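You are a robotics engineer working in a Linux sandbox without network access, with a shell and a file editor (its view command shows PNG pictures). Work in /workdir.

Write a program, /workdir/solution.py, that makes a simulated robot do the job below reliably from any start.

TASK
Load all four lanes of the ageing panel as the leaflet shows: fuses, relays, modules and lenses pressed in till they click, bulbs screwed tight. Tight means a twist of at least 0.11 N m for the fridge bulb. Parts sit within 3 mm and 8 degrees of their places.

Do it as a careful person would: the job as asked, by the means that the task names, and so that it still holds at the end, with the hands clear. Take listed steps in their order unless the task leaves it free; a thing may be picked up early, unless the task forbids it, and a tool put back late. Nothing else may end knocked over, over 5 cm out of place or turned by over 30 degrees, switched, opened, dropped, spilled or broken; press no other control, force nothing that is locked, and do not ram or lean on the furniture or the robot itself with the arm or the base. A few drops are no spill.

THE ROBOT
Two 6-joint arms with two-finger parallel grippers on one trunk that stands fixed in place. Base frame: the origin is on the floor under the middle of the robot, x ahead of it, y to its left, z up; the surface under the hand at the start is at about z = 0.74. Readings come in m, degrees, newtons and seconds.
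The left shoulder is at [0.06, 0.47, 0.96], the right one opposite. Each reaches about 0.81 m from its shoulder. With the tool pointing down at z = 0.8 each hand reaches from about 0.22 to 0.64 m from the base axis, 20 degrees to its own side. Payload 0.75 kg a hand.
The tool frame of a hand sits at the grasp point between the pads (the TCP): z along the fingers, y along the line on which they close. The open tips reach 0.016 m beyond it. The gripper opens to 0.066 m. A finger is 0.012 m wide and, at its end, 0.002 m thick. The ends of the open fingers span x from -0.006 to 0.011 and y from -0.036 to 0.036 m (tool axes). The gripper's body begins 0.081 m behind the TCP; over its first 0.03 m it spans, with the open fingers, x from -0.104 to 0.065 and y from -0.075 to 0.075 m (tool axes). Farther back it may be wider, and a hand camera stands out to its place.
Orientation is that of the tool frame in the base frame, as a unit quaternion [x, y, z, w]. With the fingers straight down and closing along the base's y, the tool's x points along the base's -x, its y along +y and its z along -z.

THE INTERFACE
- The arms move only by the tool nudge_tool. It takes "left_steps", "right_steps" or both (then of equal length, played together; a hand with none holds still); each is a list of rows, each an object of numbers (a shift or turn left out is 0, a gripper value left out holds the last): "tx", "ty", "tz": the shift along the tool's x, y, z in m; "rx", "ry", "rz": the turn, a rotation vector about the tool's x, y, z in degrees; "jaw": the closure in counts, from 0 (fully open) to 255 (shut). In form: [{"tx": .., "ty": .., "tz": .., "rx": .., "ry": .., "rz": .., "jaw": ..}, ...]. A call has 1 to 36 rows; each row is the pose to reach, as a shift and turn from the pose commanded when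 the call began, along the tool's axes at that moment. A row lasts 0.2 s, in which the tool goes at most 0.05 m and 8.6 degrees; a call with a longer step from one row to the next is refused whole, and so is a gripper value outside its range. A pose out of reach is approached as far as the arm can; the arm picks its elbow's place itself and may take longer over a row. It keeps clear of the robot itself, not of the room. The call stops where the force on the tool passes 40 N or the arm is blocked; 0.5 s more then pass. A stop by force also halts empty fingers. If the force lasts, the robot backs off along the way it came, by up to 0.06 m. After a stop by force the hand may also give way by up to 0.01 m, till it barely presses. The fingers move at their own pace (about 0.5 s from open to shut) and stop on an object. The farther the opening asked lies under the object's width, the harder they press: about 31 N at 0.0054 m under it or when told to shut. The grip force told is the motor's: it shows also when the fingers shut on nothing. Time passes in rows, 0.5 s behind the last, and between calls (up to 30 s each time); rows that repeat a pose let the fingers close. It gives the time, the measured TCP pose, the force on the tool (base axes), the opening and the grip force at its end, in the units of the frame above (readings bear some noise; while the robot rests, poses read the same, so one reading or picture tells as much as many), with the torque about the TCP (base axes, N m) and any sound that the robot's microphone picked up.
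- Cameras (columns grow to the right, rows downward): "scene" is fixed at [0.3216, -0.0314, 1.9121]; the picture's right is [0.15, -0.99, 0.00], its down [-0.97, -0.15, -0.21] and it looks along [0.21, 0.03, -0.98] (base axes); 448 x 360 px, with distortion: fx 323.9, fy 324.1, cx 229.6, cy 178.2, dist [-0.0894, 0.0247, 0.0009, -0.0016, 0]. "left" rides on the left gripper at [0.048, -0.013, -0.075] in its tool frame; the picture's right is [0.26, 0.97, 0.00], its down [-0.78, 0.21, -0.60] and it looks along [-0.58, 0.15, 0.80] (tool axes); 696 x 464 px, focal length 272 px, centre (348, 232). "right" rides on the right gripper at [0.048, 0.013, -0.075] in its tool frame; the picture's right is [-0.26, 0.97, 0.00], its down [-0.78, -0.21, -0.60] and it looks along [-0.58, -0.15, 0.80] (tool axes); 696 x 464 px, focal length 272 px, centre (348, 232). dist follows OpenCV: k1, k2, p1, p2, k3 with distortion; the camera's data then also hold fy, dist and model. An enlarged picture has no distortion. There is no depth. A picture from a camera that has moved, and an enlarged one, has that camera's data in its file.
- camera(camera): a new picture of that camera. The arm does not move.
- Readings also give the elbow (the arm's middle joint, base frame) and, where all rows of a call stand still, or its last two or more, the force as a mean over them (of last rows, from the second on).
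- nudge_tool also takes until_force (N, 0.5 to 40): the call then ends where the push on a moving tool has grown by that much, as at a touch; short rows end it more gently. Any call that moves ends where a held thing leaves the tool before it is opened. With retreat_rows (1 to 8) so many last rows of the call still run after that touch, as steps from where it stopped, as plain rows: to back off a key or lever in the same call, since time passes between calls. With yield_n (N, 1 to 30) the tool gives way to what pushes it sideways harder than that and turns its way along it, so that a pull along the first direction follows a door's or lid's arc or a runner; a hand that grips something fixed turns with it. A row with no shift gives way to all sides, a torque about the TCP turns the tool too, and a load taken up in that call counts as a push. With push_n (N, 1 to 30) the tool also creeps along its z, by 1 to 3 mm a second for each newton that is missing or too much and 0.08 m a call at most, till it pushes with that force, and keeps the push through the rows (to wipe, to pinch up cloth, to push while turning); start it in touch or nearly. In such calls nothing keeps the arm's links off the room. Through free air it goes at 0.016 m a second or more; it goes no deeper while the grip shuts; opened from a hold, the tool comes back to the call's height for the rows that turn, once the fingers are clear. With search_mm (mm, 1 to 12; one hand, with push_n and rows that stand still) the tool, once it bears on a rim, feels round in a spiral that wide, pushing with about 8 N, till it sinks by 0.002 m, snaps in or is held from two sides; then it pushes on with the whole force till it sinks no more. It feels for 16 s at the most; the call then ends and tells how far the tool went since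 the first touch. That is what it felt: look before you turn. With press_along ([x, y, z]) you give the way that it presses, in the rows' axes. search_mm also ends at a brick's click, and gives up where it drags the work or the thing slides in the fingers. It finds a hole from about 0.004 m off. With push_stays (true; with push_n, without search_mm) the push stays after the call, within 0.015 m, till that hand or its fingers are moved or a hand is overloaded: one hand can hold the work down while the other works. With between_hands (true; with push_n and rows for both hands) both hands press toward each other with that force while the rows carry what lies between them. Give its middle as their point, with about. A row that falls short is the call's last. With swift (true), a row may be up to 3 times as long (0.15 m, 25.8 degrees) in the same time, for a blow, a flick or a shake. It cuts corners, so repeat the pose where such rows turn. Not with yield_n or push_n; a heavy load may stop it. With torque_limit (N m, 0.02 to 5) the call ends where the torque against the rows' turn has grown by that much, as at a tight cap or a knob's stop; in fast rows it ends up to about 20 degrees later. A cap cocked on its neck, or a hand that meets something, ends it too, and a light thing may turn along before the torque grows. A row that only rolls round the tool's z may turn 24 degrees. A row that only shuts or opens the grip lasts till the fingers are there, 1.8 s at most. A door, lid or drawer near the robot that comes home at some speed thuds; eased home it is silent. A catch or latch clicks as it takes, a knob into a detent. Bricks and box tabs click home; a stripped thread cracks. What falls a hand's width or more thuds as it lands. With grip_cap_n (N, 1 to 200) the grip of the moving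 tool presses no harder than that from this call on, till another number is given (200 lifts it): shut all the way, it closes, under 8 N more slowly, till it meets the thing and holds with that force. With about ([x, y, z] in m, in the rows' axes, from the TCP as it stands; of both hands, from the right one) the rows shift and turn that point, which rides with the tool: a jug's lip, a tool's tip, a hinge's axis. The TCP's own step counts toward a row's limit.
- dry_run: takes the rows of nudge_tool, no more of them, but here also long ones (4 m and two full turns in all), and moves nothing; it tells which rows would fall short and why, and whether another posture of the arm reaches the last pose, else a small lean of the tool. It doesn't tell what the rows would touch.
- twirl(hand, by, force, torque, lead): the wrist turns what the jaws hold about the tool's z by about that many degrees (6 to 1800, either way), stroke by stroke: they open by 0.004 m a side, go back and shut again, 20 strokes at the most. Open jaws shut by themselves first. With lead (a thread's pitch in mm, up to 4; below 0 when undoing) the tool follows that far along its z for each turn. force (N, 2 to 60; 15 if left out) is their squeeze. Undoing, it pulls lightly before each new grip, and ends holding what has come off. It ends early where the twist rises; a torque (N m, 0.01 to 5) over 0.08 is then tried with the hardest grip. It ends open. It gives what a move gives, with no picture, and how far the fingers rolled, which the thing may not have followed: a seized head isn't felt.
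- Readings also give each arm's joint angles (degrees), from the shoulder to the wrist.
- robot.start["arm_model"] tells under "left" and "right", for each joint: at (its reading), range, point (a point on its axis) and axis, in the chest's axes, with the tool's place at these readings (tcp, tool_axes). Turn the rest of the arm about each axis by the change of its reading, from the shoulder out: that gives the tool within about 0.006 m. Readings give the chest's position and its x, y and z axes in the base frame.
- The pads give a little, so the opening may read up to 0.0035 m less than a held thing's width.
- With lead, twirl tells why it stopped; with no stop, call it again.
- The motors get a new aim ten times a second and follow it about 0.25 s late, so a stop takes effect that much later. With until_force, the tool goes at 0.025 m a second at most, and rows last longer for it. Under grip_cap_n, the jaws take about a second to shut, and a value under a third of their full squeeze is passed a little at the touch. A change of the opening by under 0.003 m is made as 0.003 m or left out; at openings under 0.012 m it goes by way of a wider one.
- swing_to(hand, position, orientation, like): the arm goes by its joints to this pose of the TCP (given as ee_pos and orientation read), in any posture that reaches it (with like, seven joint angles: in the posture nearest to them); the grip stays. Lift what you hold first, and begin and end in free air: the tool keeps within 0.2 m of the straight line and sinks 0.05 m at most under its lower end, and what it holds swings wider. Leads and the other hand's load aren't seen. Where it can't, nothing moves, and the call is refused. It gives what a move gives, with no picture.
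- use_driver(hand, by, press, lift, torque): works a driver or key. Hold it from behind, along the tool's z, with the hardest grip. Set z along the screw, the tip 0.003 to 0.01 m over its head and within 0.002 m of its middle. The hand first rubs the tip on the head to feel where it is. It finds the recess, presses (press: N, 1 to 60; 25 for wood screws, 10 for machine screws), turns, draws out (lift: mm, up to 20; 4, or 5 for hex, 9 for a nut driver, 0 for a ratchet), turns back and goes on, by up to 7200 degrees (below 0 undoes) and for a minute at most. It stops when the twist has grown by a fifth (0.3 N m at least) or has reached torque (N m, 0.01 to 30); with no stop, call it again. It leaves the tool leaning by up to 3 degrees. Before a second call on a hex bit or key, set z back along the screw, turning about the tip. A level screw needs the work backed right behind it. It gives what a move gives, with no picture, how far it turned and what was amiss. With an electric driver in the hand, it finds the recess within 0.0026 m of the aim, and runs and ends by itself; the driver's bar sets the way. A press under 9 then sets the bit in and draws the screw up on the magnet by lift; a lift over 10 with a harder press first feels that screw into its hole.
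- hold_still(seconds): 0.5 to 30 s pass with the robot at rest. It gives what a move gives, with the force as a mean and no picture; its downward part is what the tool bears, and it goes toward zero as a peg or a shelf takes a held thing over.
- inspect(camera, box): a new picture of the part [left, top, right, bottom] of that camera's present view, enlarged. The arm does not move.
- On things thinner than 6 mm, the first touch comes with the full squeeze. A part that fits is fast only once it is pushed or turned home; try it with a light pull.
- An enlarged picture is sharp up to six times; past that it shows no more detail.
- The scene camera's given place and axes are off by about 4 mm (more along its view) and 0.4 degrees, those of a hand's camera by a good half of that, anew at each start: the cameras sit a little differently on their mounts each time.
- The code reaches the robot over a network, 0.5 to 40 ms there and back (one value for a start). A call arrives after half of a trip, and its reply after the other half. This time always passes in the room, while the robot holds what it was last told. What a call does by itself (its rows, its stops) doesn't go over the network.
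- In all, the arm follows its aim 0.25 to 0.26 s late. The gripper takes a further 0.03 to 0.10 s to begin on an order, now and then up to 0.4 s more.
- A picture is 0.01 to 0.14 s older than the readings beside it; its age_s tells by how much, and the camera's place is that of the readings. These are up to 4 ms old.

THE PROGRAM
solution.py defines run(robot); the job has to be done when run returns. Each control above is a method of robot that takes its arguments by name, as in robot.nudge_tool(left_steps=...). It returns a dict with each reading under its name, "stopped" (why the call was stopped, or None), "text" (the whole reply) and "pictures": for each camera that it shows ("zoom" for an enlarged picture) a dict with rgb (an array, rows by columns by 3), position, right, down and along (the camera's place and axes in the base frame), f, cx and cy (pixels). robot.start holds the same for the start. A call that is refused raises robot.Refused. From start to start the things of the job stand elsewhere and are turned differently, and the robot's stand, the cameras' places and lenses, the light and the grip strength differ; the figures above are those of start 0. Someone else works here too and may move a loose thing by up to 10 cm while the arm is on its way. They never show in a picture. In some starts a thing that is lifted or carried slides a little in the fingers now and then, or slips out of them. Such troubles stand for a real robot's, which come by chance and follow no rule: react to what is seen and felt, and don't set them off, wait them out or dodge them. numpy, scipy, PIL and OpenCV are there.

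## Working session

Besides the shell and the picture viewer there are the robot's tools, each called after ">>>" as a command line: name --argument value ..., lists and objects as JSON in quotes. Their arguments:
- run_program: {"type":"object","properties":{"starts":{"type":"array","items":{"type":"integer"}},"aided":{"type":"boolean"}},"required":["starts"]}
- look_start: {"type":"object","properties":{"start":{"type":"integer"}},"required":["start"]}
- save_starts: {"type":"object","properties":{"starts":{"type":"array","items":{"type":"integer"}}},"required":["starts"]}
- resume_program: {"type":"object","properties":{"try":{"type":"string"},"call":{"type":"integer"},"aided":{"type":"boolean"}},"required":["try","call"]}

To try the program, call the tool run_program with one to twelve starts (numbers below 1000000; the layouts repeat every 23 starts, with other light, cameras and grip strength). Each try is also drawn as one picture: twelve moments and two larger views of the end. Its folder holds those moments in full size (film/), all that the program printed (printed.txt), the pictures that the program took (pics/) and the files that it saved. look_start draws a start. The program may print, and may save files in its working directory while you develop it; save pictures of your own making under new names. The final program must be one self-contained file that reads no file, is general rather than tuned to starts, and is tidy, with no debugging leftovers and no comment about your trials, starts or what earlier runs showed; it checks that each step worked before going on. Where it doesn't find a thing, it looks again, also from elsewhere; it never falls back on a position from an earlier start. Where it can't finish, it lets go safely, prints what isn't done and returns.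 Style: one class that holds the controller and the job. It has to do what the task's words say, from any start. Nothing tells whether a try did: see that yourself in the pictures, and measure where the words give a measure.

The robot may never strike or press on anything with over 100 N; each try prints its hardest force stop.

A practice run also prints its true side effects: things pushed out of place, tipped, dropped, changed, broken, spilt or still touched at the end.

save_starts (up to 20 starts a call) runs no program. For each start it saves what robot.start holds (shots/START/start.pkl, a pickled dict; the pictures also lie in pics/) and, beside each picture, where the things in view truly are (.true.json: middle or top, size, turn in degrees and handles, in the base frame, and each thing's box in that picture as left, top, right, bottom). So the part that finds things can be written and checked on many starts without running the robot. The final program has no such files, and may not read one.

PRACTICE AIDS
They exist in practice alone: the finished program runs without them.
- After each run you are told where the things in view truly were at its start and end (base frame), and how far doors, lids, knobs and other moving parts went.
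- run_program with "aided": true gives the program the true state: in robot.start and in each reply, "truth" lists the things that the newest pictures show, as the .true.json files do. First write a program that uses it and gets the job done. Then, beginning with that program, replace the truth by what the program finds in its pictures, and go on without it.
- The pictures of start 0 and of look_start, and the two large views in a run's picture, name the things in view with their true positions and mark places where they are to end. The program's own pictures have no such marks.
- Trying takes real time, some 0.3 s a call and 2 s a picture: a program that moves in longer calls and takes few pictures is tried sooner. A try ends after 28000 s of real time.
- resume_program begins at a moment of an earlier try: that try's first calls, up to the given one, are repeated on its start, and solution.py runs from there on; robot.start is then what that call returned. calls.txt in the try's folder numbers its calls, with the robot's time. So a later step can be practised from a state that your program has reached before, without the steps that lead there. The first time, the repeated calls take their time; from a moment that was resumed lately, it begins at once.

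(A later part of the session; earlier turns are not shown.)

```bash
cd /workdir && cat src/a_geo.py src/b_vis.py
```

```text
"""Loads the four lanes of the ageing panel: fuses, relays, modules, lenses and bulbs."""
from types import SimpleNamespace as Record

import cv2
import numpy as np
from scipy.spatial import ConvexHull
from scipy.spatial.transform import Rotation

MM = 1e-3
DEG = np.pi / 180
UP = np.array([0.0, 0.0, 1.0])
TABLE_Z = 0.74


# ---------------------------------------------------------------- poses

def rx(a):
    c, s = np.cos(a), np.sin(a)
    return np.array([[1, 0, 0], [0, c, -s], [0, s, c]])


def ry(a):
    c, s = np.cos(a), np.sin(a)
    return np.array([[c, 0, s], [0, 1, 0], [-s, 0, c]])


def rz(a):
    c, s = np.cos(a), np.sin(a)
    return np.array([[c, -s, 0], [s, c, 0], [0, 0, 1]])


def rotm(v):
    return Rotation.from_rotvec(v).as_matrix()


def rotvec(R):
    return Rotation.from_matrix(R).as_rotvec()


def pose(R=np.eye(3), p=(0, 0, 0)):
    T = np.eye(4)
    T[:3, :3], T[:3, 3] = R, p
    return T


def inv(T):
    return pose(T[:3, :3].T, -T[:3, :3].T @ T[:3, 3])


def apply(T, points):
    return np.asarray(points) @ T[:3, :3].T + T[:3, 3]


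def shifted(T, shift):
    return pose(T[:3, :3], T[:3, 3] + shift)


def exp6(d):
    return pose(rotm(d[3:]), d[:3])


def log6(T):
    return np.r_[T[:3, 3], rotvec(T[:3, :3])]


def adjoint(T):
    R = T[:3, :3]
    return np.block([[R, np.cross(T[:3, 3], R.T).T], [np.zeros((3, 3)), R]])


def between(A, B, step, turn):
    """Poses from A (left out) to B, at most so far and so much turned from one to the next."""
    shift, spin = B[:3, 3] - A[:3, 3], rotvec(B[:3, :3] @ A[:3, :3].T)
    n = int(max(np.linalg.norm(shift) / step, np.linalg.norm(spin) / turn)) + 1
    return [pose(rotm(spin * t) @ A[:3, :3], A[:3, 3] + shift * t) for t in np.arange(1, n + 1) / n]


def mm_deg(shift, turn):
    return np.r_[np.broadcast_to(shift, 3) * MM, np.broadcast_to(turn, 3) * DEG]


def tool(p, yaw=0.0, lean=0.0):
    """A hand's pose: fingers down, leaning ahead by so many degrees, then turned about the vertical."""
    return pose(rz(yaw * DEG) @ ry(-lean * DEG) @ np.diag([-1.0, 1, -1]), p)


# ---------------------------------------------------------------- arms

SIDE = {"left": -1.0, "right": 1.0}
SHOULDER = {hand: np.array([0.06, -0.47 * side, 0.96]) for hand, side in SIDE.items()}
UPPER_ARM, CRANK, FOREARM, HAND = np.hypot(0.3, 0.05955), np.arctan2(0.05955, 0.3), 0.3, 0.1997
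JOINT_LOW = np.array([-175, -104, 2, -175, -105, -175]) * DEG
JOINT_HIGH = np.array([175, 70, 178, 175, 126, 175]) * DEG
FRICTION = np.array([0.12, 0.85, 0.42, 0.22, 0.22, 0.2]) * DEG
STIFFNESS = np.array([70.0, 265, 270, 25, 100, 10])
MOUNT = {"left": exp6([0.048, -0.013, -0.0753, -0.544, -0.417, 1.264]),
         "right": exp6([0.048, 0.013, -0.0753, -0.449, -0.5815, 1.7595])}
JAW_SPAN = 0.0661


def chain(hand, q):
    """The tool's pose at these joint angles, with each joint's axis and a point on it."""
    side, shoulder = SIDE[hand], SHOULDER[hand]
    waist = rz(side * q[0])
    elbow = shoulder + UPPER_ARM * (waist @ ry(q[1] + CRANK))[:, 2]
    forearm = waist @ ry(q[1] + q[2]) @ rz(side * q[3])
    wrist = elbow + FOREARM * forearm[:, 2]
    R = forearm @ ry(q[4]) @ rz(side * q[5])
    axes = [side * UP, waist[:, 1], waist[:, 1], side * forearm[:, 2], forearm[:, 1], side * R[:, 2]]
    return pose(R, wrist + HAND * R[:, 2]), np.array(axes), np.array([shoulder, shoulder, elbow, wrist, wrist, wrist])


def fk(hand, q):
    return chain(hand, q)[0]


def jacobian(hand, q, point):
    """How a point that rides with the tool shifts, and how the tool turns, with each joint."""
    _, axes, origins = chain(hand, q)
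    return np.vstack([np.cross(axes, point - origins).T, axes.T])


def ik(hand, T):
    """Joint angles for a pose of the tool, elbow up; None beyond the arm's length."""
    side = SIDE[hand]
    d = T[:3, 3] - HAND * T[:3, 2] - SHOULDER[hand]
    cos = (d @ d - UPPER_ARM ** 2 - FOREARM ** 2) / (2 * UPPER_ARM * FOREARM)
    if abs(cos) > 1:
        return None
    bend, bearing = np.arccos(cos), np.arctan2(d[1], d[0])
    lift = np.arctan2(np.hypot(d[0], d[1]), d[2]) - np.arctan2(FOREARM * np.sin(bend), UPPER_ARM + FOREARM * cos)
    M = (rz(bearing) @ ry(lift + bend)).T @ T[:3, :3]
    return np.array([side * bearing, lift - CRANK, bend + CRANK, side * np.arctan2(M[1, 2], M[0, 2]),
                     np.arccos(np.clip(M[2, 2], -1, 1)), side * np.arctan2(M[2, 1], -M[2, 0])])


def sag(hand, q):
    """How far the joints hang below their aims under the arm's weight."""
    T = fk(hand, q)
    reach = np.linalg.norm((T[:3, 3] - HAND / 2 * T[:3, 2] - SHOULDER[hand])[:2])
    return np.array([0, 1.1 + 3.1 * (reach - 0.5), 0.5, 0, 0, 0]) * DEG


# ---------------------------------------------------------------- shapes, in mm

def solid(corners, top, side=None):
    """A convex body from its corners, with the colours that it shows facing up and facing sideways."""
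    V = np.array(corners, float) * MM
    hull = ConvexHull(V)
    planes, face = np.unique(hull.equations.round(6) + 0.0, axis=0, return_inverse=True)
    edges = [(*np.delete(triangle, k), face[i], face[j]) for i, triangle in enumerate(hull.simplices)
             for k, j in enumerate(hull.neighbors[i]) if i < j and face[i] != face[j]]
    middle = (V.min(0) + V.max(0)) / 2
    return Record(V=V, planes=planes, edges=np.array(edges), middle=middle,
                  radius=np.linalg.norm(V - middle, axis=1).max(), top=np.array(top, float),
                  side=0.68 * np.array(top) if side is None else np.array(side, float))


def model(solids, creases=True):
    """Solids gathered into one thing, with the ends of all edges and the planes that meet there."""
    ends = [np.vstack([s.V[s.edges[:, k]] for s in solids]) for k in (0, 1)]
    faces = [np.vstack([s.planes[s.edges[:, k]] for s in solids]) for k in (2, 3)]
    sharp = creases & ((faces[0][:, :3] * faces[1][:, :3]).sum(1) < 0.8)
    return Record(solids=solids, ends=ends, faces=faces, sharp=sharp, middle=np.array([s.middle for s in solids]),
                  radius=np.array([s.radius for s in solids]))


def box(x, y, z):
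    """The corners of a box; a single number for x or y is a half width."""
    x, y = (np.array([-v, v]) if np.isscalar(v) else v for v in (x, y))
    return np.array([(a, b, c) for a in x for b in y for c in np.atleast_1d(z)], float)


def lathe(rings, sides=24):
    a = np.arange(sides) * 2 * np.pi / sides
    return np.vstack([np.c_[r * np.cos(a), r * np.sin(a), np.full(sides, z)] for r, z in rings])


def wall(outer, thick, height, crown, chamfer, run):
    """A wall across x with a chamfer on its inner side."""
    profile = [(outer, 0), (outer, height), (outer - crown, height), (outer - thick, height - chamfer),
               (outer - thick, 0)]
    return np.array([(x, y, z) for x, z in profile for y in run])


def frame(half_x, half_y, thick, *profile):
    """The four walls of a socket."""
    across = wall(half_x, thick, *profile, (-half_y, half_y))
    along = wall(half_y, thick, *profile, (thick - half_x, half_x - thick))[:, [1, 0, 2]]
    return [across, across * [-1, 1, 1], along, along * [1, -1, 1]]


LANES = (105, 35, -35, -105)
LAMP_X, RELAY_X, FUSE_X, MODULE_X = 77.04, 28.82, -13.12, -65.09


def panel_model():
    """The bare panel, about the middle of the board's top."""
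    solids = [solid(box(103.14, 149.85, (-2.64, 0)), (160, 72, 62)),
              solid(np.vstack([box(106.9, 154.75, (-26, -6.4)), box(103.15, 151, -2.64)]),
                    (200, 200, 205), (125, 130, 135))]
    for y in LANES:
        lamp, relay, fuse, module = (np.array([x, y, 0]) for x in (LAMP_X, RELAY_X, FUSE_X, MODULE_X))
        solids += [solid(box(13.86, 21.97, (0, 1.98)) + lamp, (240, 236, 226)),
                   solid(lathe([(13.54, 1), (13.54, 21.08)]) + lamp, (252, 250, 246), (178, 170, 162)),
                   solid(lathe([(7.12, 20), (7.12, 21.1)]) + lamp, (85, 62, 22), (85, 62, 22)),
                   solid(box((-68.96, 80.75), (y - 31.08, y - 27.92), (-1, 0.05)), (200, 115, 60), (200, 115, 60))]
        solids += [solid(w + relay, (185, 190, 200)) for w in frame(14.54, 17.56, 3.1, 8.9, 1.8, 2.43)]
        solids += [solid(w + module, (250, 245, 228), (195, 180, 155))
                   for w in frame(24.71, 15.72, 2.29, 5.2, 1.63, 1.63)]
        jaw = wall(10.39, 2.92, 13.76, 1.63, 2.8, (14.46, 23.55))
        for end in (1, -1):
            solids += [solid(w * [1, end, 1] + fuse, (205, 160, 60), (125, 55, 18))
                       for w in (jaw, jaw * [-1, 1, 1], box(7.47, (14.46, 23.55), (0, 3.78)))]
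            solids.append(solid(box(5.73, (26.42, 29.11), (0, 8.46)) * [1, end, 1] + fuse, (68, 68, 72), (35, 30, 30)))
    return model(solids)


FINGER = [np.array(corners) for corners in (
    [(-0.7, -0.1, 15.2), (-0.7, 0.8, 15.2), (9, 0.4, 16.3), (9, 1.3, 16.3), (-20.8, 5.5, -40.2), (-20.8, 22.5, -40.2),
     (20.4, 8.2, -40.2), (20.4, 25.3, -40.2), (-26.5, 7.1, -55.7), (-26.5, 24.1, -55.7), (23.6, 10.4, -55.7),
     (23.6, 27.4, -55.7)],
    [(-14, 7.9, -55.7), (-14, 24.9, -55.7), (-14, 9.8, -71.1), (-14, 26.9, -71.1), (20.2, 8.1, -39.1),
     (20.2, 25.1, -39.1), (29.6, 10, -49.3), (29.6, 27, -49.3), (29.6, 11.4, -60.8), (29.6, 28.4, -60.8),
     (14.2, 11.7, -71.1), (14.2, 28.7, -71.1)])]
TIP = np.array([4.2, 0, 15.7]) * MM


def finger_model(opening):
    """Both fingers in the tool's frame."""
    return model([solid((corners + [0, opening / 2 / MM, 0]) * [1, side, 1], (38, 40, 40), (38, 40, 40))
                  for side in (1, -1) for corners in FINGER])


# ---------------------------------------------------------------- laying shapes on pictures

TABLE_COLOUR = np.array([143.0, 174, 154])
TONE_AXES = np.array([[0.2, 0.2, 0.2], [0.7, -0.7, 0], [0.4, 0.4, -0.8]])


def tone(rgb):
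    """Lightness and two hues on a log scale, so that light and colour cast only shift them."""
    return (np.log(rgb + 12.0) @ TONE_AXES.T).astype(np.float32)


def project(view, points):
    return points[..., :2] / np.maximum(points[..., 2:], 1e-3) * view.f + view.centre


def rays_of(view, uv):
    return np.c_[(uv - view.centre) / view.f, np.ones(len(uv))]


def lookup(image, uv):
    flat = uv.reshape(-1, uv.shape[-2], 2).astype(np.float32)
    found = cv2.remap(image, flat, None, cv2.INTER_LINEAR, borderMode=cv2.BORDER_REPLICATE)
    return found.reshape(*uv.shape[:-1], -1)


def cast(view, uv, things):
    """Depth and colour at these pixels of things given as (model, pose in the camera's frame)."""
    rays = rays_of(view, uv)
    unit = rays / np.linalg.norm(rays, axis=1)[:, None]
    depth, colour = np.full(len(rays), np.inf), np.tile(TABLE_COLOUR, (len(rays), 1))
    for shape, T in things:
        R, eye, middles = T[:3, :3], inv(T)[:3, 3], apply(T, shape.middle)
        outside = (middles ** 2).sum(1) - shape.radius ** 2
        near = middles @ unit.T > np.where(outside > 0, np.sqrt(np.abs(outside)), -np.inf)[:, None]
        for i in np.flatnonzero(near.any(1)):
            body, k = shape.solids[i], np.flatnonzero(near[i])
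            normals = body.planes[:, :3] @ R.T
            slope = rays[k] @ normals.T
            slope[np.abs(slope) < 1e-12] = 1e-12
            t = -(body.planes[:, :3] @ eye + body.planes[:, 3]) / slope
            entries = np.where(slope < 0, t, -np.inf)
            face, entry = entries.argmax(1), entries.max(1)
            hit = (entry < np.where(slope > 0, t, np.inf).min(1)) & (entry > 0) & (entry < depth[k])
            depth[k[hit]] = entry[hit]
            upward = np.clip(normals[face[hit]] @ view.T[2, :3], 0, 1)
            colour[k[hit]] = body.side + upward[:, None] * (body.top - body.side)
    return depth, colour


def outline(view, shape, T, others, spacing=3.0, gap=1.3, most=900):
    """Points on a model's visible edges, with the step of tone to be expected across each."""
    eye = np.r_[inv(T)[:3, 3], 1]
    front = [planes @ eye > 0 for planes in shape.faces]
    shown = (front[0] != front[1]) | (front[0] & shape.sharp)
    A, B = (apply(T, end[shown]) for end in shape.ends)
    rough = np.linalg.norm(A - B, axis=1) / np.maximum((A[:, 2] + B[:, 2]) / 2, 0.05) * view.f
    exact = np.linalg.norm(project(view, A) - project(view, B), axis=1)
    length = np.minimum(np.where(np.minimum(A[:, 2], B[:, 2]) > 0.02, exact, rough), 3000)
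    stops = np.cumsum(length)
    at = np.arange(spacing / 2, stops[-1], spacing)
    k = np.searchsorted(stops, at)
    P = B[k] + ((stops[k] - at) / length[k])[:, None] * (A - B)[k]
    uv = project(view, P)
    keep = np.flatnonzero((P[:, 2] > 0.02) & ((uv > 3) & (uv < view.size - 4)).all(1))
    keep = keep[::1 + len(keep) // (4 * most)]
    k, P, uv = k[keep], P[keep], uv[keep]
    normal = (project(view, P + 1e-3 * (B - A)[k]) - uv)[:, ::-1] * [1, -1]
    normal /= np.linalg.norm(normal, axis=1)[:, None] + 1e-12
    depth, colour = cast(view, np.vstack([uv, uv + gap * normal, uv - gap * normal]), [(shape, T), *others])
    _, plus, minus = tone(colour).reshape(3, -1, 3)
    size = np.linalg.norm(plus - minus, axis=1)
    keep = np.flatnonzero((depth[:len(P)] > P[:, 2] - 0.15 * MM) & (size > 0.13))
    if len(keep) > most:
        keep = keep[np.linspace(0, len(keep) - 1, most).astype(int)]
    return Record(P=P[keep], uv=uv[keep], normal=normal[keep], size=size[keep],
                  step=(plus - minus)[keep] / size[keep, None])


def agreement(seen, edge):
    """How well steps of tone in the picture agree with the expected ones, from 0 to 1."""
    along = np.maximum((seen * edge.step).sum(-1), 0)
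    cos = along / (np.linalg.norm(seen, axis=-1) + 1e-6)
    return cos * cos * along / (along + 0.05 + 0.15 * edge.size)


def edge_marks(view, edge, reach):
    """For each point of an outline the likeliest offsets of its edge in the picture, and their weights."""
    offsets = np.arange(-reach - 2, reach + 3.0)
    line, tangent = edge.uv + offsets[:, None, None] * edge.normal, edge.normal[:, ::-1] * [1, -1]
    rgb = sum(lookup(view.rgb, line + k * tangent) for k in (-1.2, 0, 1.2)) / 3
    tones, slope = tone(rgb), np.linalg.norm(rgb[2:] - rgb[:-2], axis=-1)
    before, here, after = slope[:-2], slope[1:-1], slope[2:]
    weight = agreement(tones[4:] - tones[:-4], edge) * ((here > before) & (here >= after))
    weight *= np.clip(here / (0.03 * rgb[2:-2].mean(-1) + 2) - 1, 0, 1)
    at = offsets[2:-2, None] + 0.5 * (before - after) / np.minimum(before - 2 * here + after, -1e-6)
    best = np.argsort(-weight, axis=0)[:4]
    return np.take_along_axis(at, best, 0).T, np.take_along_axis(weight, best, 0).T


def edge_jacobian(view, edge):
    """How far each point of an outline moves across its edge as the thing shifts and turns."""
    across = np.c_[edge.normal, -(edge.normal * edge.P[:, :2]).sum(1) / edge.P[:, 2]] * view.f / edge.P[:, 2:]
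    return np.c_[across, np.cross(edge.P, across)]


def spread_at(T, shift, turn):
    """Ways in which a pose may be off, by so many mm and degrees along and about the axes of frame T."""
    size = mm_deg(shift, turn)
    return (adjoint(T) * size)[:, size > 0]


def search(view, shape, guess, spread, others, blurs=(5, 3, 1.8)):
    """The mix of the spread's columns under which the outline agrees best with the blurred picture."""
    rng, n = np.random.default_rng(0), spread.shape[1]
    best, mixes = np.zeros(n), rng.normal(size=(1500, n)) * 1.2
    mixes[0] = 0
    for blur in blurs:
        shift = exp6(spread @ best)
        edge = outline(view, shape, shift @ guess, others, spacing=4, gap=max(1.3, blur / 2), most=260)
        if len(edge.P) < 10:
            break
        image = tone(cv2.GaussianBlur(view.rgb, (0, 0), blur))
        points = apply(inv(shift), edge.P).astype(np.float32)
        J = edge_jacobian(view, edge) @ spread
        scatter = np.linalg.cholesky(np.linalg.inv(J.T @ J / len(J) / (0.5 * blur) ** 2 + 6 * np.eye(n)))
        for _ in range(3):
            moves = (mixes @ spread.T).astype(np.float32)
            uv = project(view, points @ rotm(-moves[:, 3:]).astype(np.float32) + moves[:, None, :3])
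            seen = lookup(image, uv + blur * edge.normal) - lookup(image, uv - blur * edge.normal)
            elite = mixes[np.argsort(0.002 * (mixes ** 2).sum(1) - agreement(seen, edge).mean(1))[:24]]
            best = elite[0]
            one, other = elite[rng.integers(24, size=(2, 400))]
            mixes = np.vstack([elite, elite[(24 * rng.random(400) ** 2).astype(int)]
                               + 0.4 * (one - other) * rng.random((400, 1))
                               + rng.normal(size=(400, n)) @ scatter.T / np.sqrt(n / 2)])
    return best


def fit(view, shape, guess, spread, others=(), wide=True):
    """Lays a model on a picture: its pose in the camera's frame and the share of its edges that were found."""
    n = spread.shape[1]
    mix = search(view, shape, guess, spread, others) if wide else np.zeros(n)
    for reach in (8, 4, 3):
        edge = outline(view, shape, exp6(spread @ mix) @ guess, others)
        if len(edge.P) < 12:
            return Record(T=guess, share=0.0, count=0, info=np.zeros((6, 6)), edge=edge)
        at, weight = edge_marks(view, edge, reach)
        J6 = edge_jacobian(view, edge)
        J, change = J6 @ spread, np.zeros(n)
        for width in np.geomspace(reach / 2, max(0.6, reach / 6), 8):
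            w = weight * np.exp(-0.5 * ((at - (J @ change)[:, None]) / width) ** 2)
            w *= min(1.0, 60 / len(J)) / (0.6 * width) ** 2 / (w.sum(1, keepdims=True) + 0.15)
            change = np.linalg.solve(J.T @ (J * w.sum(1)[:, None]) + np.eye(n), J.T @ (w * at).sum(1) - mix)
        mix = mix + change
    edge.hit = (weight * (np.abs(at - (J @ change)[:, None]) < 1.2)).max(1) > 0.25
    return Record(T=exp6(spread @ mix) @ guess, share=edge.hit.mean(), count=int(edge.hit.sum()),
                  info=J6.T @ (J6 * w.sum(1)[:, None]), edge=edge)
```

```bash
cd /workdir && cat src/c_parts.py
```

```text
# ---------------------------------------------------------------- the parts, about their middles and turned as when seated

def bevelled(x, y, low, high, bevel):
    inner = (low + bevel, high - bevel)
    return np.vstack([box(x, y - bevel, inner), box(x - bevel, y, inner), box(x - bevel, y - bevel, (low, high))])


def fuse_model():
    def barrel(rings):
        return lathe(rings)[:, [0, 2, 1]]
    cap = barrel([(6.9, 15.18), (6.9, 24.5), (5.9, 25.5)])
    return model([solid(barrel([(6.79, -15.18), (6.79, 15.18)]), (252, 246, 240), (190, 180, 150)),
                  solid(barrel([(6.85, -3.14), (6.85, 3.14)]), (215, 90, 82), (165, 65, 42)),
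                  *(solid(cap * [1, end, 1], (182, 182, 180), (124, 134, 115)) for end in (1, -1))])


def relay_model(top, side):
    return model([solid(bevelled(11, 14, -18, -10.8, 0.8), (215, 205, 185), (165, 155, 132)),
                  solid(bevelled(11.02, 14.02, -12.9, 18, 1.4), top, side)], creases=False)


def module_model():
    return model([solid(bevelled(22, 13.03, -6.5, 6.5, 1), (238, 237, 234), (195, 197, 191)),
                  solid(box(18.9, 10, (5.5, 6.65)), (62, 126, 80), (62, 126, 80)),
                  *(solid(box(3.3, 3.3, (6.5, 8.3)) + [x, 0, 0], (238, 221, 88), (170, 170, 65))
                    for x in (-11.9, 0, 11.9))])


def lens_model(top, side):
    return model([solid(box(27.18, 18.22, (-11.3, 11.3)), top, side)])


def bulb_model():
    dome = [(12.7 * np.cos(a), 18.5 + 12.9 * np.sin(a)) for a in np.array([0, 20, 40, 60, 78]) * DEG]
    return model([solid(lathe([(12.7, 3.6), *dome]), (245, 242, 226), (219, 213, 185)),
                  solid(lathe([(6.5, -13.3), (12.7, -6.6), (12.7, 3.6)]), (225, 225, 218), (207, 208, 201)),
                  solid(lathe([(4, -31), (6.8, -27), (6.8, -13.3)]), (140, 140, 140), (127, 128, 131))])


FUSE_RACK = model([solid(box(30, 19, (-13.3, -7)), (250, 212, 50), (200, 165, 30))])
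BULB_RACK = model([solid(box(19, 32, (-36, -31)), (165, 165, 175), (120, 124, 128)),
                   solid(lathe([(12.1, -31), (12.1, -17.3)]), (160, 160, 168), (118, 124, 126)),
                   solid(lathe([(8, -18), (8, -17.25)]), (60, 60, 60), (60, 60, 60))])


def rest(R, height, rack=None):
    """A way in which a part may lie, with the height of its middle over the table."""
    return Record(R=R, height=height * MM, rack=rack)


def box_rests(x, y, z):
    return [rest(np.eye(3), z), rest(ry(np.pi / 2), x), rest(rx(np.pi / 2), y), rest(rx(np.pi), z)]


def grasp(point, yaw, lean, past=0.0):
    """The tool's pose with its fingertips at a point, or so far past it."""
    T = tool((0, 0, 0), yaw, lean)
    return shifted(T, point - T[:3, :3] @ (TIP - past * UP))


def part_kind(name, shape, half, rests, marks, grip, yaws, turns, seat, rim, perch, past=0.0):
    """half: half its size. marks: colours that give it away, and the width of that patch. grip: the fingertips'
    height over its middle. yaws: from where it is taken. turns: at how many turns it looks the same. seat: x and z
    of its middle on the panel. rim, perch: how far over that it lies when it misses and before it clicks."""
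    half = np.array(half) * MM
    grasps = np.array([grasp(grip * MM * UP, yaw, lean, past) for yaw in yaws for lean in range(-180, 180, 5)])
    return Record(name=name, shape=shape, half=half, rests=rests, marks=tone(np.array(marks[:-1], float)),
                  patch=marks[-1] * MM, grasps=grasps, widths=2 * np.abs(grasps[:, :3, 1]) @ half,
                  turns=[pose(rz(2 * np.pi * k / turns)) for k in range(turns)],
                  seat=np.array([seat[0], 0, seat[1]]) * MM, rim=rim * MM, perch=perch * MM)


def relay_kind(name, top, side):
    return part_kind(name, relay_model(top, side), (11, 14, 18), box_rests(11, 14, 18), (top, side, 18),
                     3, (0, 90, 180, 270), 1, (RELAY_X, 18), 8.9, 3)


def lens_kind(name, top, side):
    return part_kind(name, lens_model(top, side), (27.2, 18.2, 11.3), box_rests(27.2, 18.2, 11.3), (top, side, 32),
                     2, (0, 90), 2, (MODULE_X, 11.3), 5.2, 3)


FUSE = part_kind("fuse", fuse_model(), (6.8, 25.5, 6.8), [rest(np.eye(3), 13.3, FUSE_RACK), rest(np.eye(3), 6.9)],
                 ((215, 90, 82), (165, 65, 42), 6), -1, (90,), 2, (FUSE_X, 10.7), 5.8, 5.8)
BLUE_RELAY = relay_kind("blue relay", (82, 126, 217), (49, 83, 138))
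BLACK_RELAY = relay_kind("black relay", (69, 70, 70), (44, 51, 47))
MODULE = part_kind("module", module_model(), (22, 13, 6.5), box_rests(22, 13, 6.5),
                   ((62, 126, 80), (150, 180, 85), (225, 220, 95), 14), 2.5, (0, 90), 2, (MODULE_X, 6.5), 5.2, 2.5)
CLEAR_LENS = lens_kind("clear lens", (200, 203, 202), (160, 172, 164))
ORANGE_LENS = lens_kind("orange lens", (243, 165, 63), (176, 109, 39))
BULB_WAIST, BULB_PAST = 0.011, 0.007
BULB = part_kind("bulb", bulb_model(), (12.7, 12.7, 31), [rest(np.eye(3), 36, BULB_RACK), rest(ry(np.pi / 2), 12.7)],
                 ((245, 242, 226), (219, 213, 185), 20), BULB_WAIST / MM, (0,), 24, (LAMP_X, 35), 17, 6, BULB_PAST)
KINDS = (FUSE, BLUE_RELAY, BLACK_RELAY, MODULE, CLEAR_LENS, ORANGE_LENS, BULB)
LEAFLET = ([FUSE] * 4, [BLUE_RELAY, BLACK_RELAY, BLACK_RELAY, BLUE_RELAY], [MODULE] * 4,
           [CLEAR_LENS, ORANGE_LENS] * 2, [BULB] * 4)


# ---------------------------------------------------------------- finding parts

TABLE_LOW, TABLE_HIGH = np.array([0.22, -0.72]), np.array([0.82, 0.5])


def on_level(view, uv, z):
    """Where the rays of these pixels meet a level plane."""
    rays = rays_of(view, uv) @ view.T[:3, :3].T
    return view.T[:3, 3] + rays * (z - view.T[2, 3]) / np.minimum(rays[:, 2:], -1e-3)


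def over_table(points):
    return ((points[..., :2] > TABLE_LOW) & (points[..., :2] < TABLE_HIGH)).all(-1)


def grid(xs, ys):
    return np.stack(np.meshgrid(xs, ys), -1).reshape(-1, 2)


def balance(view):
    """The picture's tones, shifted so that the table has its usual colour."""
    tones = tone(cv2.GaussianBlur(view.rgb, (0, 0), 0.8))
    uv = grid(*(np.arange(0, n, 6) for n in view.size))
    seen = tones[uv[:, 1], uv[:, 0]][over_table(on_level(view, uv, TABLE_Z))] - tone(TABLE_COLOUR)
    shift = np.zeros(3, np.float32)
    for width in (0.22, 0.12, 0.06):
        near = seen[np.linalg.norm((seen - shift) * [0.35, 1, 1], axis=1) < width]
        if len(near) > 50:
            shift = np.median(near, axis=0)
    return tones - shift


def unlike(a, b):
    """How unlike two tones are, from 0 to 1; shade counts for little."""
    d = ((a - b) * [0.55, 1, 1]) ** 2
    allowed = 0.055 + 0.2 * np.linalg.norm((b - tone(np.full(3, 170.0))) * [0.55, 1, 1], axis=-1)
    return d.sum(-1) / (d.sum(-1) + allowed ** 2)


def patches(view, kind):
    """Pixels in the middle of patches that have a kind's colours, the best first."""
    like = 1 - np.min([unlike(view.tones, mark) for mark in kind.marks], axis=0)
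    width = kind.patch * view.f / (view.T[2, 3] - TABLE_Z) * abs(view.T[2, 2]) ** 0.5
    like = cv2.GaussianBlur(like.astype(np.float32), (0, 0), width / 3)
    side = 2 * int(width) + 1
    v, u = np.nonzero((like == cv2.dilate(like, np.ones((side, side)))) & (like > 0.3))
    return np.c_[u, v][np.argsort(-like[v, u])].astype(float)


def likeness(view, shape, T, others):
    """How much better the picture is explained with a thing at this pose than without it, up to 1."""
    uv = project(view, apply(T, np.vstack(shape.ends)))
    border = 0.15 * np.ptp(uv, axis=0).min()
    low, high = np.maximum(uv.min(0) - border, 0), np.minimum(uv.max(0) + border, view.size - 1)
    if (high - low < 4).any():
        return -1.0
    uv = grid(*np.linspace(low, high, 26).T)
    depth, colour = cast(view, uv, [(shape, T)])
    behind, ground = cast(view, uv, others)
    shown, beside = depth < behind, np.isinf(depth) & np.isinf(behind)
    if shown.sum() < 0.4 * np.isfinite(depth).sum() + 10:
        return -1.0
    seen = lookup(view.tones, uv)
    gain = np.minimum(unlike(seen[shown], tone(ground[shown])), 0.8) - unlike(seen[shown], tone(colour[shown]))
    spill = unlike(seen[beside], np.median(seen[shown], axis=0)) < np.minimum(unlike(seen[beside], tone(TABLE_COLOUR)), 0.5)
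    return float(gain.mean() / 0.8 - 0.8 * spill.sum() / (len(spill) + 20))


def in_camera(view, things):
    """Things given in the base frame, and the fingers, as a view's camera has them."""
    return [(shape, inv(view.T) @ T) for shape, T in things] + view.fingers


def lay_part(view, kind, T, spread, things, rack=None, wide=True):
    """Fits a part near a pose; the spread is given in the base frame."""
    into_camera, others = inv(view.T), in_camera(view, things)
    under = [] if rack is None else [(rack, into_camera @ T)]
    found = fit(view, kind.shape, into_camera @ T, adjoint(into_camera) @ spread, others + under, wide)
    found.like = likeness(view, kind.shape, found.T, others)
    found.score = found.share + found.like
    if rack is not None:
        found.score += 0.3 * min(likeness(view, rack, found.T, [(kind.shape, found.T), *others]), 0.2)
    found.T, found.rack, found.kind = view.T @ found.T, rack, kind
    return found


def is_round(kind, T):
    """Whether turning about the vertical makes no difference to a part."""
    return kind is BULB and T[2, 2] > 0.9


def examine(view, kind, uv, rests, things):
    """The best fit of a part of this kind to a patch of the picture."""
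    into_camera, fits = inv(view.T), []
    for way in rests:
        p = on_level(view, uv[None], TABLE_Z + way.height + 0.4 * min(way.height, kind.half.max()) * (kind is not FUSE))[0]
        p[2] = TABLE_Z + way.height
        yaws = [0] if is_round(kind, way.R) else np.arange(-90, 90 if way.R[2, 2] ** 2 > 0.5 else 270, 22.5)
        guesses = [pose(rz(yaw * DEG) @ way.R, p) for yaw in yaws]
        likes = np.array([likeness(view, kind.shape, into_camera @ T, view.fingers) for T in guesses])
        spread = spread_at(pose(p=p), (4, 4, 0), (0, 0, 12 * (len(yaws) > 1)))
        fits += [lay_part(view, kind, guesses[k], spread, things, way.rack) for k in np.argsort(-likes)[:2]
                 if likes[k] > (-0.45 if kind is MODULE else -0.1)]
    return max(fits, key=lambda found: found.score, default=None)


# ---------------------------------------------------------------- room for the hand

MAP_LOW, MAP_SIZE = np.array([0.0, -0.85]), (1000, 1500)
ROBOT_PLATE = (model([solid(box((0, 220), 700, (0, 40)), (60, 60, 60))]), pose(p=TABLE_Z * UP))
HAND_BODY = [box((20, 67), 30, (-115, -78)), box(35, 76, (-115, -81)), box((-105, 0), 35, (-150, -105))]


def relief(things):
    """A map of heights in steps of a millimetre, each thing a little widened."""
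    heights = np.full(MAP_SIZE[::-1], TABLE_Z, np.float32)
    bodies = [apply(T, body.V) for shape, T in [ROBOT_PLATE, *things] for body in shape.solids]
    for V in sorted(bodies, key=lambda V: V[:, 2].max()):
        corners = cv2.convexHull(np.round((V[:, :2] - MAP_LOW) / MM).astype(np.int32))
        cv2.fillConvexPoly(heights, corners, float(V[:, 2].max()))
    return cv2.dilate(heights, np.ones((3, 3)))


def height_at(heights, points):
    cell = np.clip((points[..., :2] - MAP_LOW) / MM + 0.5, 0, np.array(MAP_SIZE) - 1).astype(int)
    return heights[cell[..., 1], cell[..., 0]]


def skin(corners, spacing):
    """Points spread over the surface of a convex body."""
    points = []
    for A, B, C in corners[ConvexHull(corners).simplices]:
        n = int(max(np.linalg.norm([A - B, B - C, C - A], axis=1)) / spacing) + 1
        points += [A + (i * (B - A) + j * (C - A)) / n for i in range(n + 1) for j in range(n + 1 - i)]
    points = np.array(points)
    spaced = points[np.unique(np.round(points / spacing), axis=0, return_index=True)[1]]
    return np.vstack([corners, spaced])


FINGER_SKIN = np.vstack([skin(FINGER[0], 5), skin(FINGER[1], 12)]) * MM
BODY_SKIN = np.vstack([skin(corners, 14) for corners in HAND_BODY]) * MM


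def hand_points(*openings):
    """Points on the hand, in the tool's frame, with the fingers at these openings."""
    return np.vstack([BODY_SKIN, *((FINGER_SKIN + [0, opening / 2, 0]) * [1, side, 1]
                                   for opening in openings for side in (1, -1))])


def clearance(heights, points, T):
    """How far these points of the hand are over the things below; those far from the tips need more room."""
    placed = apply(T, points)
    return (placed[:, 2] - height_at(heights, placed) + 0.04 * np.minimum(points[:, 2], 0)).min()


def awkwardness(q):
    """How ill a posture suits fine work: near the arm's full length, a straight wrist or a joint's end."""
    if q is None or (q < JOINT_LOW + 4 * DEG).any() or (q > JOINT_HIGH - 4 * DEG).any():
        return np.inf
    lift, bend, wrist = q[1] / DEG, (q[2] - CRANK) / DEG, q[4] / DEG
    if bend < 20 or wrist < 9:
        return np.inf
    excess = [(55 - bend) / 14, (bend - 130) / 12, (25 - wrist) / 9, (lift - 60) / 10,
              *(np.abs(q[[3, 5]]) / DEG - 100) / 35]
    return float((np.maximum(excess, 0) ** 2).sum())
```

```bash
cd /workdir && cat src/d_core.py
```

```text
# The unknowns of the calibration: the panel's pose, the scene camera's error and each arm's errors.
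PANEL, SCENE = slice(0, 6), slice(6, 12)
ARM = {hand: Record(joints=slice(k, k + 6), shift=slice(k + 6, k + 9), mount=slice(k + 9, k + 15))
       for hand, k in (("left", 12), ("right", 27))}
ARM_SPREAD = np.r_[np.array([1.2, 0.6, 0.6, 3, 1.2, 3]) * DEG, [MM] * 3, mm_deg(2, 0.2)]
SPREAD = np.r_[mm_deg((15, 15, 0.3), (0.02, 0.02, 1.0)), mm_deg((4, 4, 8), 0.4), ARM_SPREAD, ARM_SPREAD]
PANEL_GUESS = pose(p=(0.535, -0.1, TABLE_Z + 0.0245))
PARK = {"left": tool((0.3, 0.42, 0.93), -10), "right": tool((0.3, -0.42, 0.93), 10)}
ASIDE = {"left": tool((0.27, 0.5, 1.0)), "right": tool((0.08, -0.69, 1.0), -85)}
LOOKOUTS = {"left": [tool((0.42, 0.25, 0.92), -20, 0), tool((0.56, 0.25, 0.93), -20, 25), tool((0.42, 0.1, 0.92), -50, 5)],
            "right": [tool((0.42, -0.4, 0.92), 0, 0), tool((0.58, -0.42, 0.92), 0, 15), tool((0.42, -0.15, 0.92), 30, 0)]}
STATIONS = [(0.35, 0.0), (0.35, -0.06), (0.35, 0.06), (0.31, -0.03), (0.35, -0.12), (0.31, 0.1), (0.35, 0.14),
            (0.35, -0.2), (0.35, 0.22)]
OFFSETS = np.array([0, -1.2, 1.2, 0, -2.2, 2.2]) * MM
GAP = 0.011
REGRASP = 6.0
BULB_GRIP = 15


class PanelLoader:
    """Drives both arms and does the job."""

    def __init__(self, robot):
        self.robot = robot
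        self.reading = robot.start
        self.aim = {hand: self.read_pose(hand) for hand in SIDE}
        self.errors = np.zeros(len(SPREAD))
        self.covariance = np.diag(SPREAD ** 2)
        self.sightings = []
        self.panel_shape = panel_model()
        self.drift = {hand: np.zeros(6) for hand in SIDE}
        self.parked = set()
        self.parts, self.racks, self.mirages = [], [], []
        self.held = None

    # ------------------------------------------------------------ where things truly are

    def read_pose(self, hand):
        return pose(Rotation.from_quat(self.reading[hand + "_orientation"]).as_matrix(), self.reading[hand + "_ee_pos"])

    def read_joints(self, hand):
        q = ik(hand, self.read_pose(hand))
        return np.delete(self.reading[hand + "_joint angles"], 2) * DEG if q is None else q

    def opening(self, hand):
        return self.reading[hand + "_grip_width"]

    def hand_pose(self, hand, q=None):
        """The tool's true pose at these joint readings, or at the present ones."""
        q = self.read_joints(hand) if q is None else q
        return shifted(fk(hand, q + self.errors[ARM[hand].joints]), self.errors[ARM[hand].shift])

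    def joints_for(self, hand, T):
        """The joint readings at which the tool truly has this pose."""
        q = ik(hand, shifted(T, -self.errors[ARM[hand].shift]))
        return None if q is None else q - self.errors[ARM[hand].joints]

    def mount(self, hand):
        return MOUNT[hand] @ exp6(self.errors[ARM[hand].mount])

    def panel_pose(self):
        return PANEL_GUESS @ exp6(self.errors[PANEL])

    def camera_pose(self, view):
        """The true pose of a view's camera, and how it depends on the calibration."""
        J = np.zeros((6, len(SPREAD)))
        if view.camera == "scene":
            J[:, SCENE] = np.eye(6)
            return view.given @ exp6(self.errors[SCENE]), J
        arm = ARM[view.camera]
        T = self.hand_pose(view.camera, view.q) @ self.mount(view.camera)
        into_camera = np.kron(np.eye(2), T[:3, :3].T)
        J[:, arm.joints] = into_camera @ jacobian(view.camera, view.q + self.errors[arm.joints], T[:3, 3])
        J[:, arm.shift] = into_camera[:, :3]
        J[:, arm.mount] = np.eye(6)
        return T, J

    def expected(self, view, thing):
        """Where the panel or the fingers should lie in a view's frame, and how that depends on the calibration."""
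        if thing == "fingers":
            J = np.zeros((6, len(SPREAD)))
            J[:, ARM[view.camera].mount] = -np.eye(6)
            return inv(self.mount(view.camera)), J
        camera, J = self.camera_pose(view)
        T, J = inv(camera) @ self.panel_pose(), -J
        J[:, PANEL] = adjoint(T)
        return T, J

    def doubt(self, J):
        """The spread of a pose in a camera's frame that depends on the calibration in this way."""
        return np.linalg.cholesky(J @ self.covariance @ J.T + np.diag(mm_deg(0.3, 0.12) ** 2))

    def recalibrate(self):
        """Refits the calibration to all sightings of the panel and the fingers."""
        for _ in range(2):
            H, g = np.diag(SPREAD ** -2.0), -self.errors / SPREAD ** 2
            for s in self.sightings:
                T, J = self.expected(s.view, s.thing)
                miss = log6(s.T @ inv(T))
                weight = s.info / (1 + miss @ s.info @ miss / 25)
                H += J.T @ weight @ J
                g += J.T @ weight @ miss
            self.covariance = np.linalg.inv(H)
            self.errors = self.errors + self.covariance @ g

    def sight(self, view, thing, others=()):
        """Finds the panel or the fingers in a view and lets that improve the calibration."""
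        guess, J = self.expected(view, thing)
        shape = view.fingers[0][0] if thing == "fingers" else self.panel_shape
        found = fit(view, shape, guess, self.doubt(J), others)
        if found.share < 0.4 or found.count < 60:
            return None
        info = np.linalg.solve(np.eye(6) + found.info * mm_deg(0.15, 0.06) ** 2, found.info)
        place = Record(camera=view.camera, given=view.given, q=view.q)
        self.sightings.append(Record(view=place, thing=thing, T=found.T, info=info))
        self.recalibrate()
        view.T = self.camera_pose(view)[0]
        return found

    def look(self, camera, window=None):
        """A new picture, or an enlarged part of one, with the camera's true pose."""
        if window is None:
            picture = self.robot.camera(camera=camera)["pictures"][camera]
        else:
            picture = self.robot.inspect(camera=camera, box=window)["pictures"]["zoom"]
        rgb = np.asarray(picture["rgb"], np.float32)
        axes = Rotation.from_matrix(np.transpose([picture[k] for k in ("right", "down", "along")])).as_matrix()
        view = Record(camera=camera, rgb=rgb, size=np.array(rgb.shape[1::-1]), f=picture["f"],
                      centre=np.array([picture["cx"], picture["cy"]]) - 0.5, given=pose(axes, picture["position"]),
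                      q=None, fingers=[])
        if camera in SIDE:
            view.q = self.read_joints(camera)
            view.fingers = [(finger_model(self.opening(camera)), inv(self.mount(camera)))]
        view.T = self.camera_pose(view)[0]
        view.tones = balance(view)
        return view

    def look_down_at(self, point, half):
        """An enlarged picture from the scene camera that shows so much to each side of a point."""
        picture = self.robot.start["pictures"]["scene"]
        p = np.array([picture[k] for k in ("right", "down", "along")]) @ (np.asarray(point) - picture["position"])
        size = np.array(picture["rgb"].shape[1::-1])
        reach = np.minimum(half / p[2] * picture["f"] * size / size.min(), size / 2)
        middle = np.clip(p[:2] / p[2] * picture["f"] + [picture["cx"], picture["cy"]], reach, size - reach)
        return self.look("scene", [int(v) for v in np.r_[middle - reach, middle + reach]])

    # ------------------------------------------------------------ moving

    def swing(self, hand, T):
        """Goes by the joints to a pose in free air; this also makes the commanded pose known."""
        q = self.joints_for(hand, T)
        q = q - sag(hand, q)
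        aim = fk(hand, q)
        self.reading = self.robot.swing_to(hand=hand, position=aim[:3, 3].tolist(),
                                           orientation=Rotation.from_matrix(aim[:3, :3]).as_quat().tolist(),
                                           like=(np.insert(q, 2, 0) / DEG).tolist())
        self.aim[hand] = aim

    def send(self, hand, aims, opening=None, **options):
        """Plays commanded poses in one call."""
        rows = []
        for aim in aims:
            step = log6(inv(self.aim[hand]) @ aim) / [1, 1, 1, DEG, DEG, DEG]
            rows.append(dict(zip(("tx", "ty", "tz", "rx", "ry", "rz"), step.tolist())))
            if opening is not None:
                rows[-1]["jaw"] = float(np.clip(255 * (1 - opening / JAW_SPAN), 0, 255))
        self.reading = self.robot.nudge_tool(**{hand + "_steps": rows}, **options)
        self.aim[hand] = self.read_pose(hand) if self.reading["stopped"] else aims[-1]
        return self.reading

    def drive(self, hand, aims, opening=None, **options):
        """Plays joint aims, given as the readings in the middle of the joints' friction."""
        poses = [self.aim[hand]]
        for q in aims:
            poses += between(poses[-1], fk(hand, q - sag(hand, q) - self.drift[hand]), 0.048, 8.4 * DEG)
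        for k in range(1, len(poses), 36):
            if self.send(hand, poses[k:k + 36], opening, **options)["stopped"]:
                break
        return self.reading

    def lead(self, hand):
        """How far each joint's aim lies ahead of it."""
        q, aim = self.read_joints(hand), ik(hand, self.aim[hand])
        return np.zeros(6) if aim is None else aim + sag(hand, q) + self.drift[hand] - q

    def follow(self, hand, path, opening=None, **options):
        """Runs through joint readings, each aim led ahead by the joints' friction."""
        self.drift[hand] *= 0.5
        last, heading, aims = self.read_joints(hand), np.clip(self.lead(hand) / FRICTION, -1, 1), []
        for q in path:
            heading = np.clip(heading + (q - last) / (0.15 * DEG), -1, 1)
            aims.append(q + FRICTION * heading)
            last = q
        return self.drive(hand, aims, opening, **options)

    def move(self, hand, *stops, step=0.02, opening=None, **options):
        """Takes the tool in straight lines through true poses."""
        poses = [self.hand_pose(hand)]
        for stop in stops:
            poses += between(poses[-1], stop, step, 6 * DEG)
        return self.follow(hand, [self.joints_for(hand, T) for T in poses[1:] + poses[-1:]], opening, **options)

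    def leads_for(self, hand, change):
        """Leads that take up the friction of the joints that are to turn; the others rest within theirs."""
        resting = np.clip(self.lead(hand), -0.7 * FRICTION, 0.7 * FRICTION) * [0, 1, 0, 0, 0, 0]
        return np.where(np.abs(change) > 0.03 * DEG, np.sign(change) * FRICTION, resting)

    def turn_joints(self, hand, change):
        """Turns joints by a little, and learns from the outcome how far their aims have drifted."""
        start = self.read_joints(hand)
        self.drive(hand, [start + change + self.leads_for(hand, change)] * 2)
        turned, lead = self.read_joints(hand) - start, self.lead(hand)
        due = np.where(np.abs(turned) > 0.35 * FRICTION, np.sign(turned) * FRICTION, np.clip(lead, -FRICTION, FRICTION))
        self.drift[hand] += np.clip(due - lead, -0.4 * DEG, 0.4 * DEG)

    def joint_change(self, hand, point, miss, limits):
        """A change of the joints that makes up for a miss of a point on the tool, by as few heavy ones as will do."""
        J = self.point_jacobian(hand, point) / limits[:, None]
        for joints in ([0, 3, 4, 5], [0, 1, 3, 4, 5], range(6)):
            change, part = np.zeros(6), J[:, joints]
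            change[joints] = np.linalg.solve(part.T @ part + np.eye(len(joints)) / (1.5 * DEG) ** 2,
                                             part.T @ (miss / limits))
            if np.abs(J @ change - miss / limits).max() < 0.7:
                break
        return change

    def align(self, hand, T, point, within, height, tries=8):
        """Brings a point that rides with the tool to its place; returns what is left of the miss."""
        limits = np.r_[within, within, height, 1.3 * DEG, 1.3 * DEG, within / 0.04]
        for attempt in range(tries + 1):
            miss = self.miss_of(hand, T, point)
            self.note("al", miss)
            if attempt == tries or (np.abs(miss) < limits * (1 + 0.1 * attempt)).all():
                return miss
            self.turn_joints(hand, 0.8 * self.joint_change(hand, point, miss, limits))

    def miss_of(self, hand, T, point):
        now = self.hand_pose(hand)
        return np.r_[apply(T, point) - apply(now, point), rotvec(T[:3, :3] @ now[:3, :3].T)]

    def point_jacobian(self, hand, point):
        q = self.read_joints(hand)
        return jacobian(hand, q, apply(fk(hand, q), point))

    def poise(self, hand, T, point, within, tries=6):
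        """Turns the lighter joints till sinking the shoulder alone would bring a point on the tool to its place."""
        limits = np.r_[within, within, 0.3 * MM, 1.3 * DEG, 1.3 * DEG, within / 0.04]
        for attempt in range(tries + 1):
            miss, sinking = self.miss_of(hand, T, point), self.point_jacobian(hand, point)[:, 1]
            height, left = -miss[2], miss - sinking * miss[2] / sinking[2]
            self.note("al", left + np.eye(6)[2] * height)
            if attempt == tries or height > 0.6 * MM and (np.abs(left) < limits * (1 + 0.15 * attempt)).all():
                return height
            change = 0.8 * self.joint_change(hand, point, left, limits)
            below = height - change[1] * sinking[2]
            change[1] = (4 * MM - below) / sinking[2] if below < 1.5 * MM else 0
            self.turn_joints(hand, change)

    def lower(self, hand, point, depth, force):
        """Sinks a point on the tool by the shoulder alone, and leaves it bearing down lightly."""
        q, lever = self.read_joints(hand), -self.point_jacobian(hand, point)[2, 1]
        first = np.clip(self.lead(hand)[1], 0, FRICTION[1])
        last = FRICTION[1] + depth / lever + lever * force / STIFFNESS[1]
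        self.drift[hand] *= 0.3
        return self.drive(hand, [q + np.eye(6)[1] * (first + t * (last - first)) for t in (0.25, 0.5, 0.75, 1, 1)])

    def lift(self, hand, point, height):
        """Raises a point on the tool by the shoulder alone."""
        q, lever = self.read_joints(hand), -self.point_jacobian(hand, point)[2, 1]
        self.drift[hand] *= 0.3
        return self.drive(hand, [q - np.eye(6)[1] * (FRICTION[1] + t * height / lever) for t in (0, 0.5, 1, 1)])

    def relax(self, hand):
        """Aims at the pose that the tool has, so that it presses on nothing."""
        self.drift[hand] *= 0.5
        self.drive(hand, [self.read_joints(hand)] * 2)

    def set_jaws(self, hand, opening, **options):
        return self.send(hand, [self.aim[hand]], opening, **options)

    def rise(self, hand, height):
        return self.move(hand, shifted(self.hand_pose(hand), height * UP), step=0.008)

    def travel(self, hand, T, opening=None):
        """Goes by the joints to a pose, hopping over the things on the way."""
        self.parked.discard(hand)
        start, end = self.read_joints(hand), self.joints_for(hand, T)
        points = hand_points(self.opening(hand), opening or self.opening(hand))
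        if self.held:
            points = np.vstack([points, apply(self.held.T, np.vstack(self.held.kind.shape.ends))])
        heights = cv2.dilate(relief(self.things()), np.ones((15, 15)))
        reach = np.array([0.6, 0.6, 0.45, 0.12, 0.2, 0.12])
        n = int(np.linalg.norm((end - start) * reach) / (0.025 if self.held else 0.035)) + 2
        poses = [self.hand_pose(hand, q) for q in np.linspace(start, end, n)]
        need = np.array([max(0.0, 0.015 - clearance(heights, points, at)) for at in poses])
        apart = np.abs(np.arange(n) - np.arange(n)[:, None])
        lifts = (need - 0.012 * np.maximum(apart - 1, 0)).max(1)
        way = [shifted(at, lift * UP) for at, lift in zip(poses, lifts)]
        way = between(poses[0], way[0], 0.012, 1) + way + way[-1:] + between(way[-1], T, 0.01, 1)
        path = [q for q in (self.joints_for(hand, at) for at in way) if q is not None]
        return self.follow(hand, path, opening)

    def park(self, hand):
        if hand not in self.parked:
            self.travel(hand, PARK[hand])
            self.parked.add(hand)

    def calibrate(self, hand):
        """Looks at the panel from several sides."""
        stands = {"right": [(-110, -90, 150, 0, 15), (-60, -150, 110, 70, 25), (-30, 20, 90, 10, 45),
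                            (-110, 70, 75, 0, 25), (-20, 0, 80, 90, 35), (-60, -130, 80, -25, 20)],
                  "left": [(-100, 150, 150, -20, 25), (-20, 180, 110, -90, 30), (-30, 130, 100, -10, 48),
                           (20, 150, 90, -50, 45)]}[hand]
        for x, y, z, yaw, lean in stands:
            self.swing(hand, self.panel_pose() @ tool(np.array([x, y, z]) * MM, yaw, lean))
            view = self.look(hand)
            self.sight(view, "panel", view.fingers)
            self.sight(view, "fingers", [(self.panel_shape, inv(view.T) @ self.panel_pose())])
```

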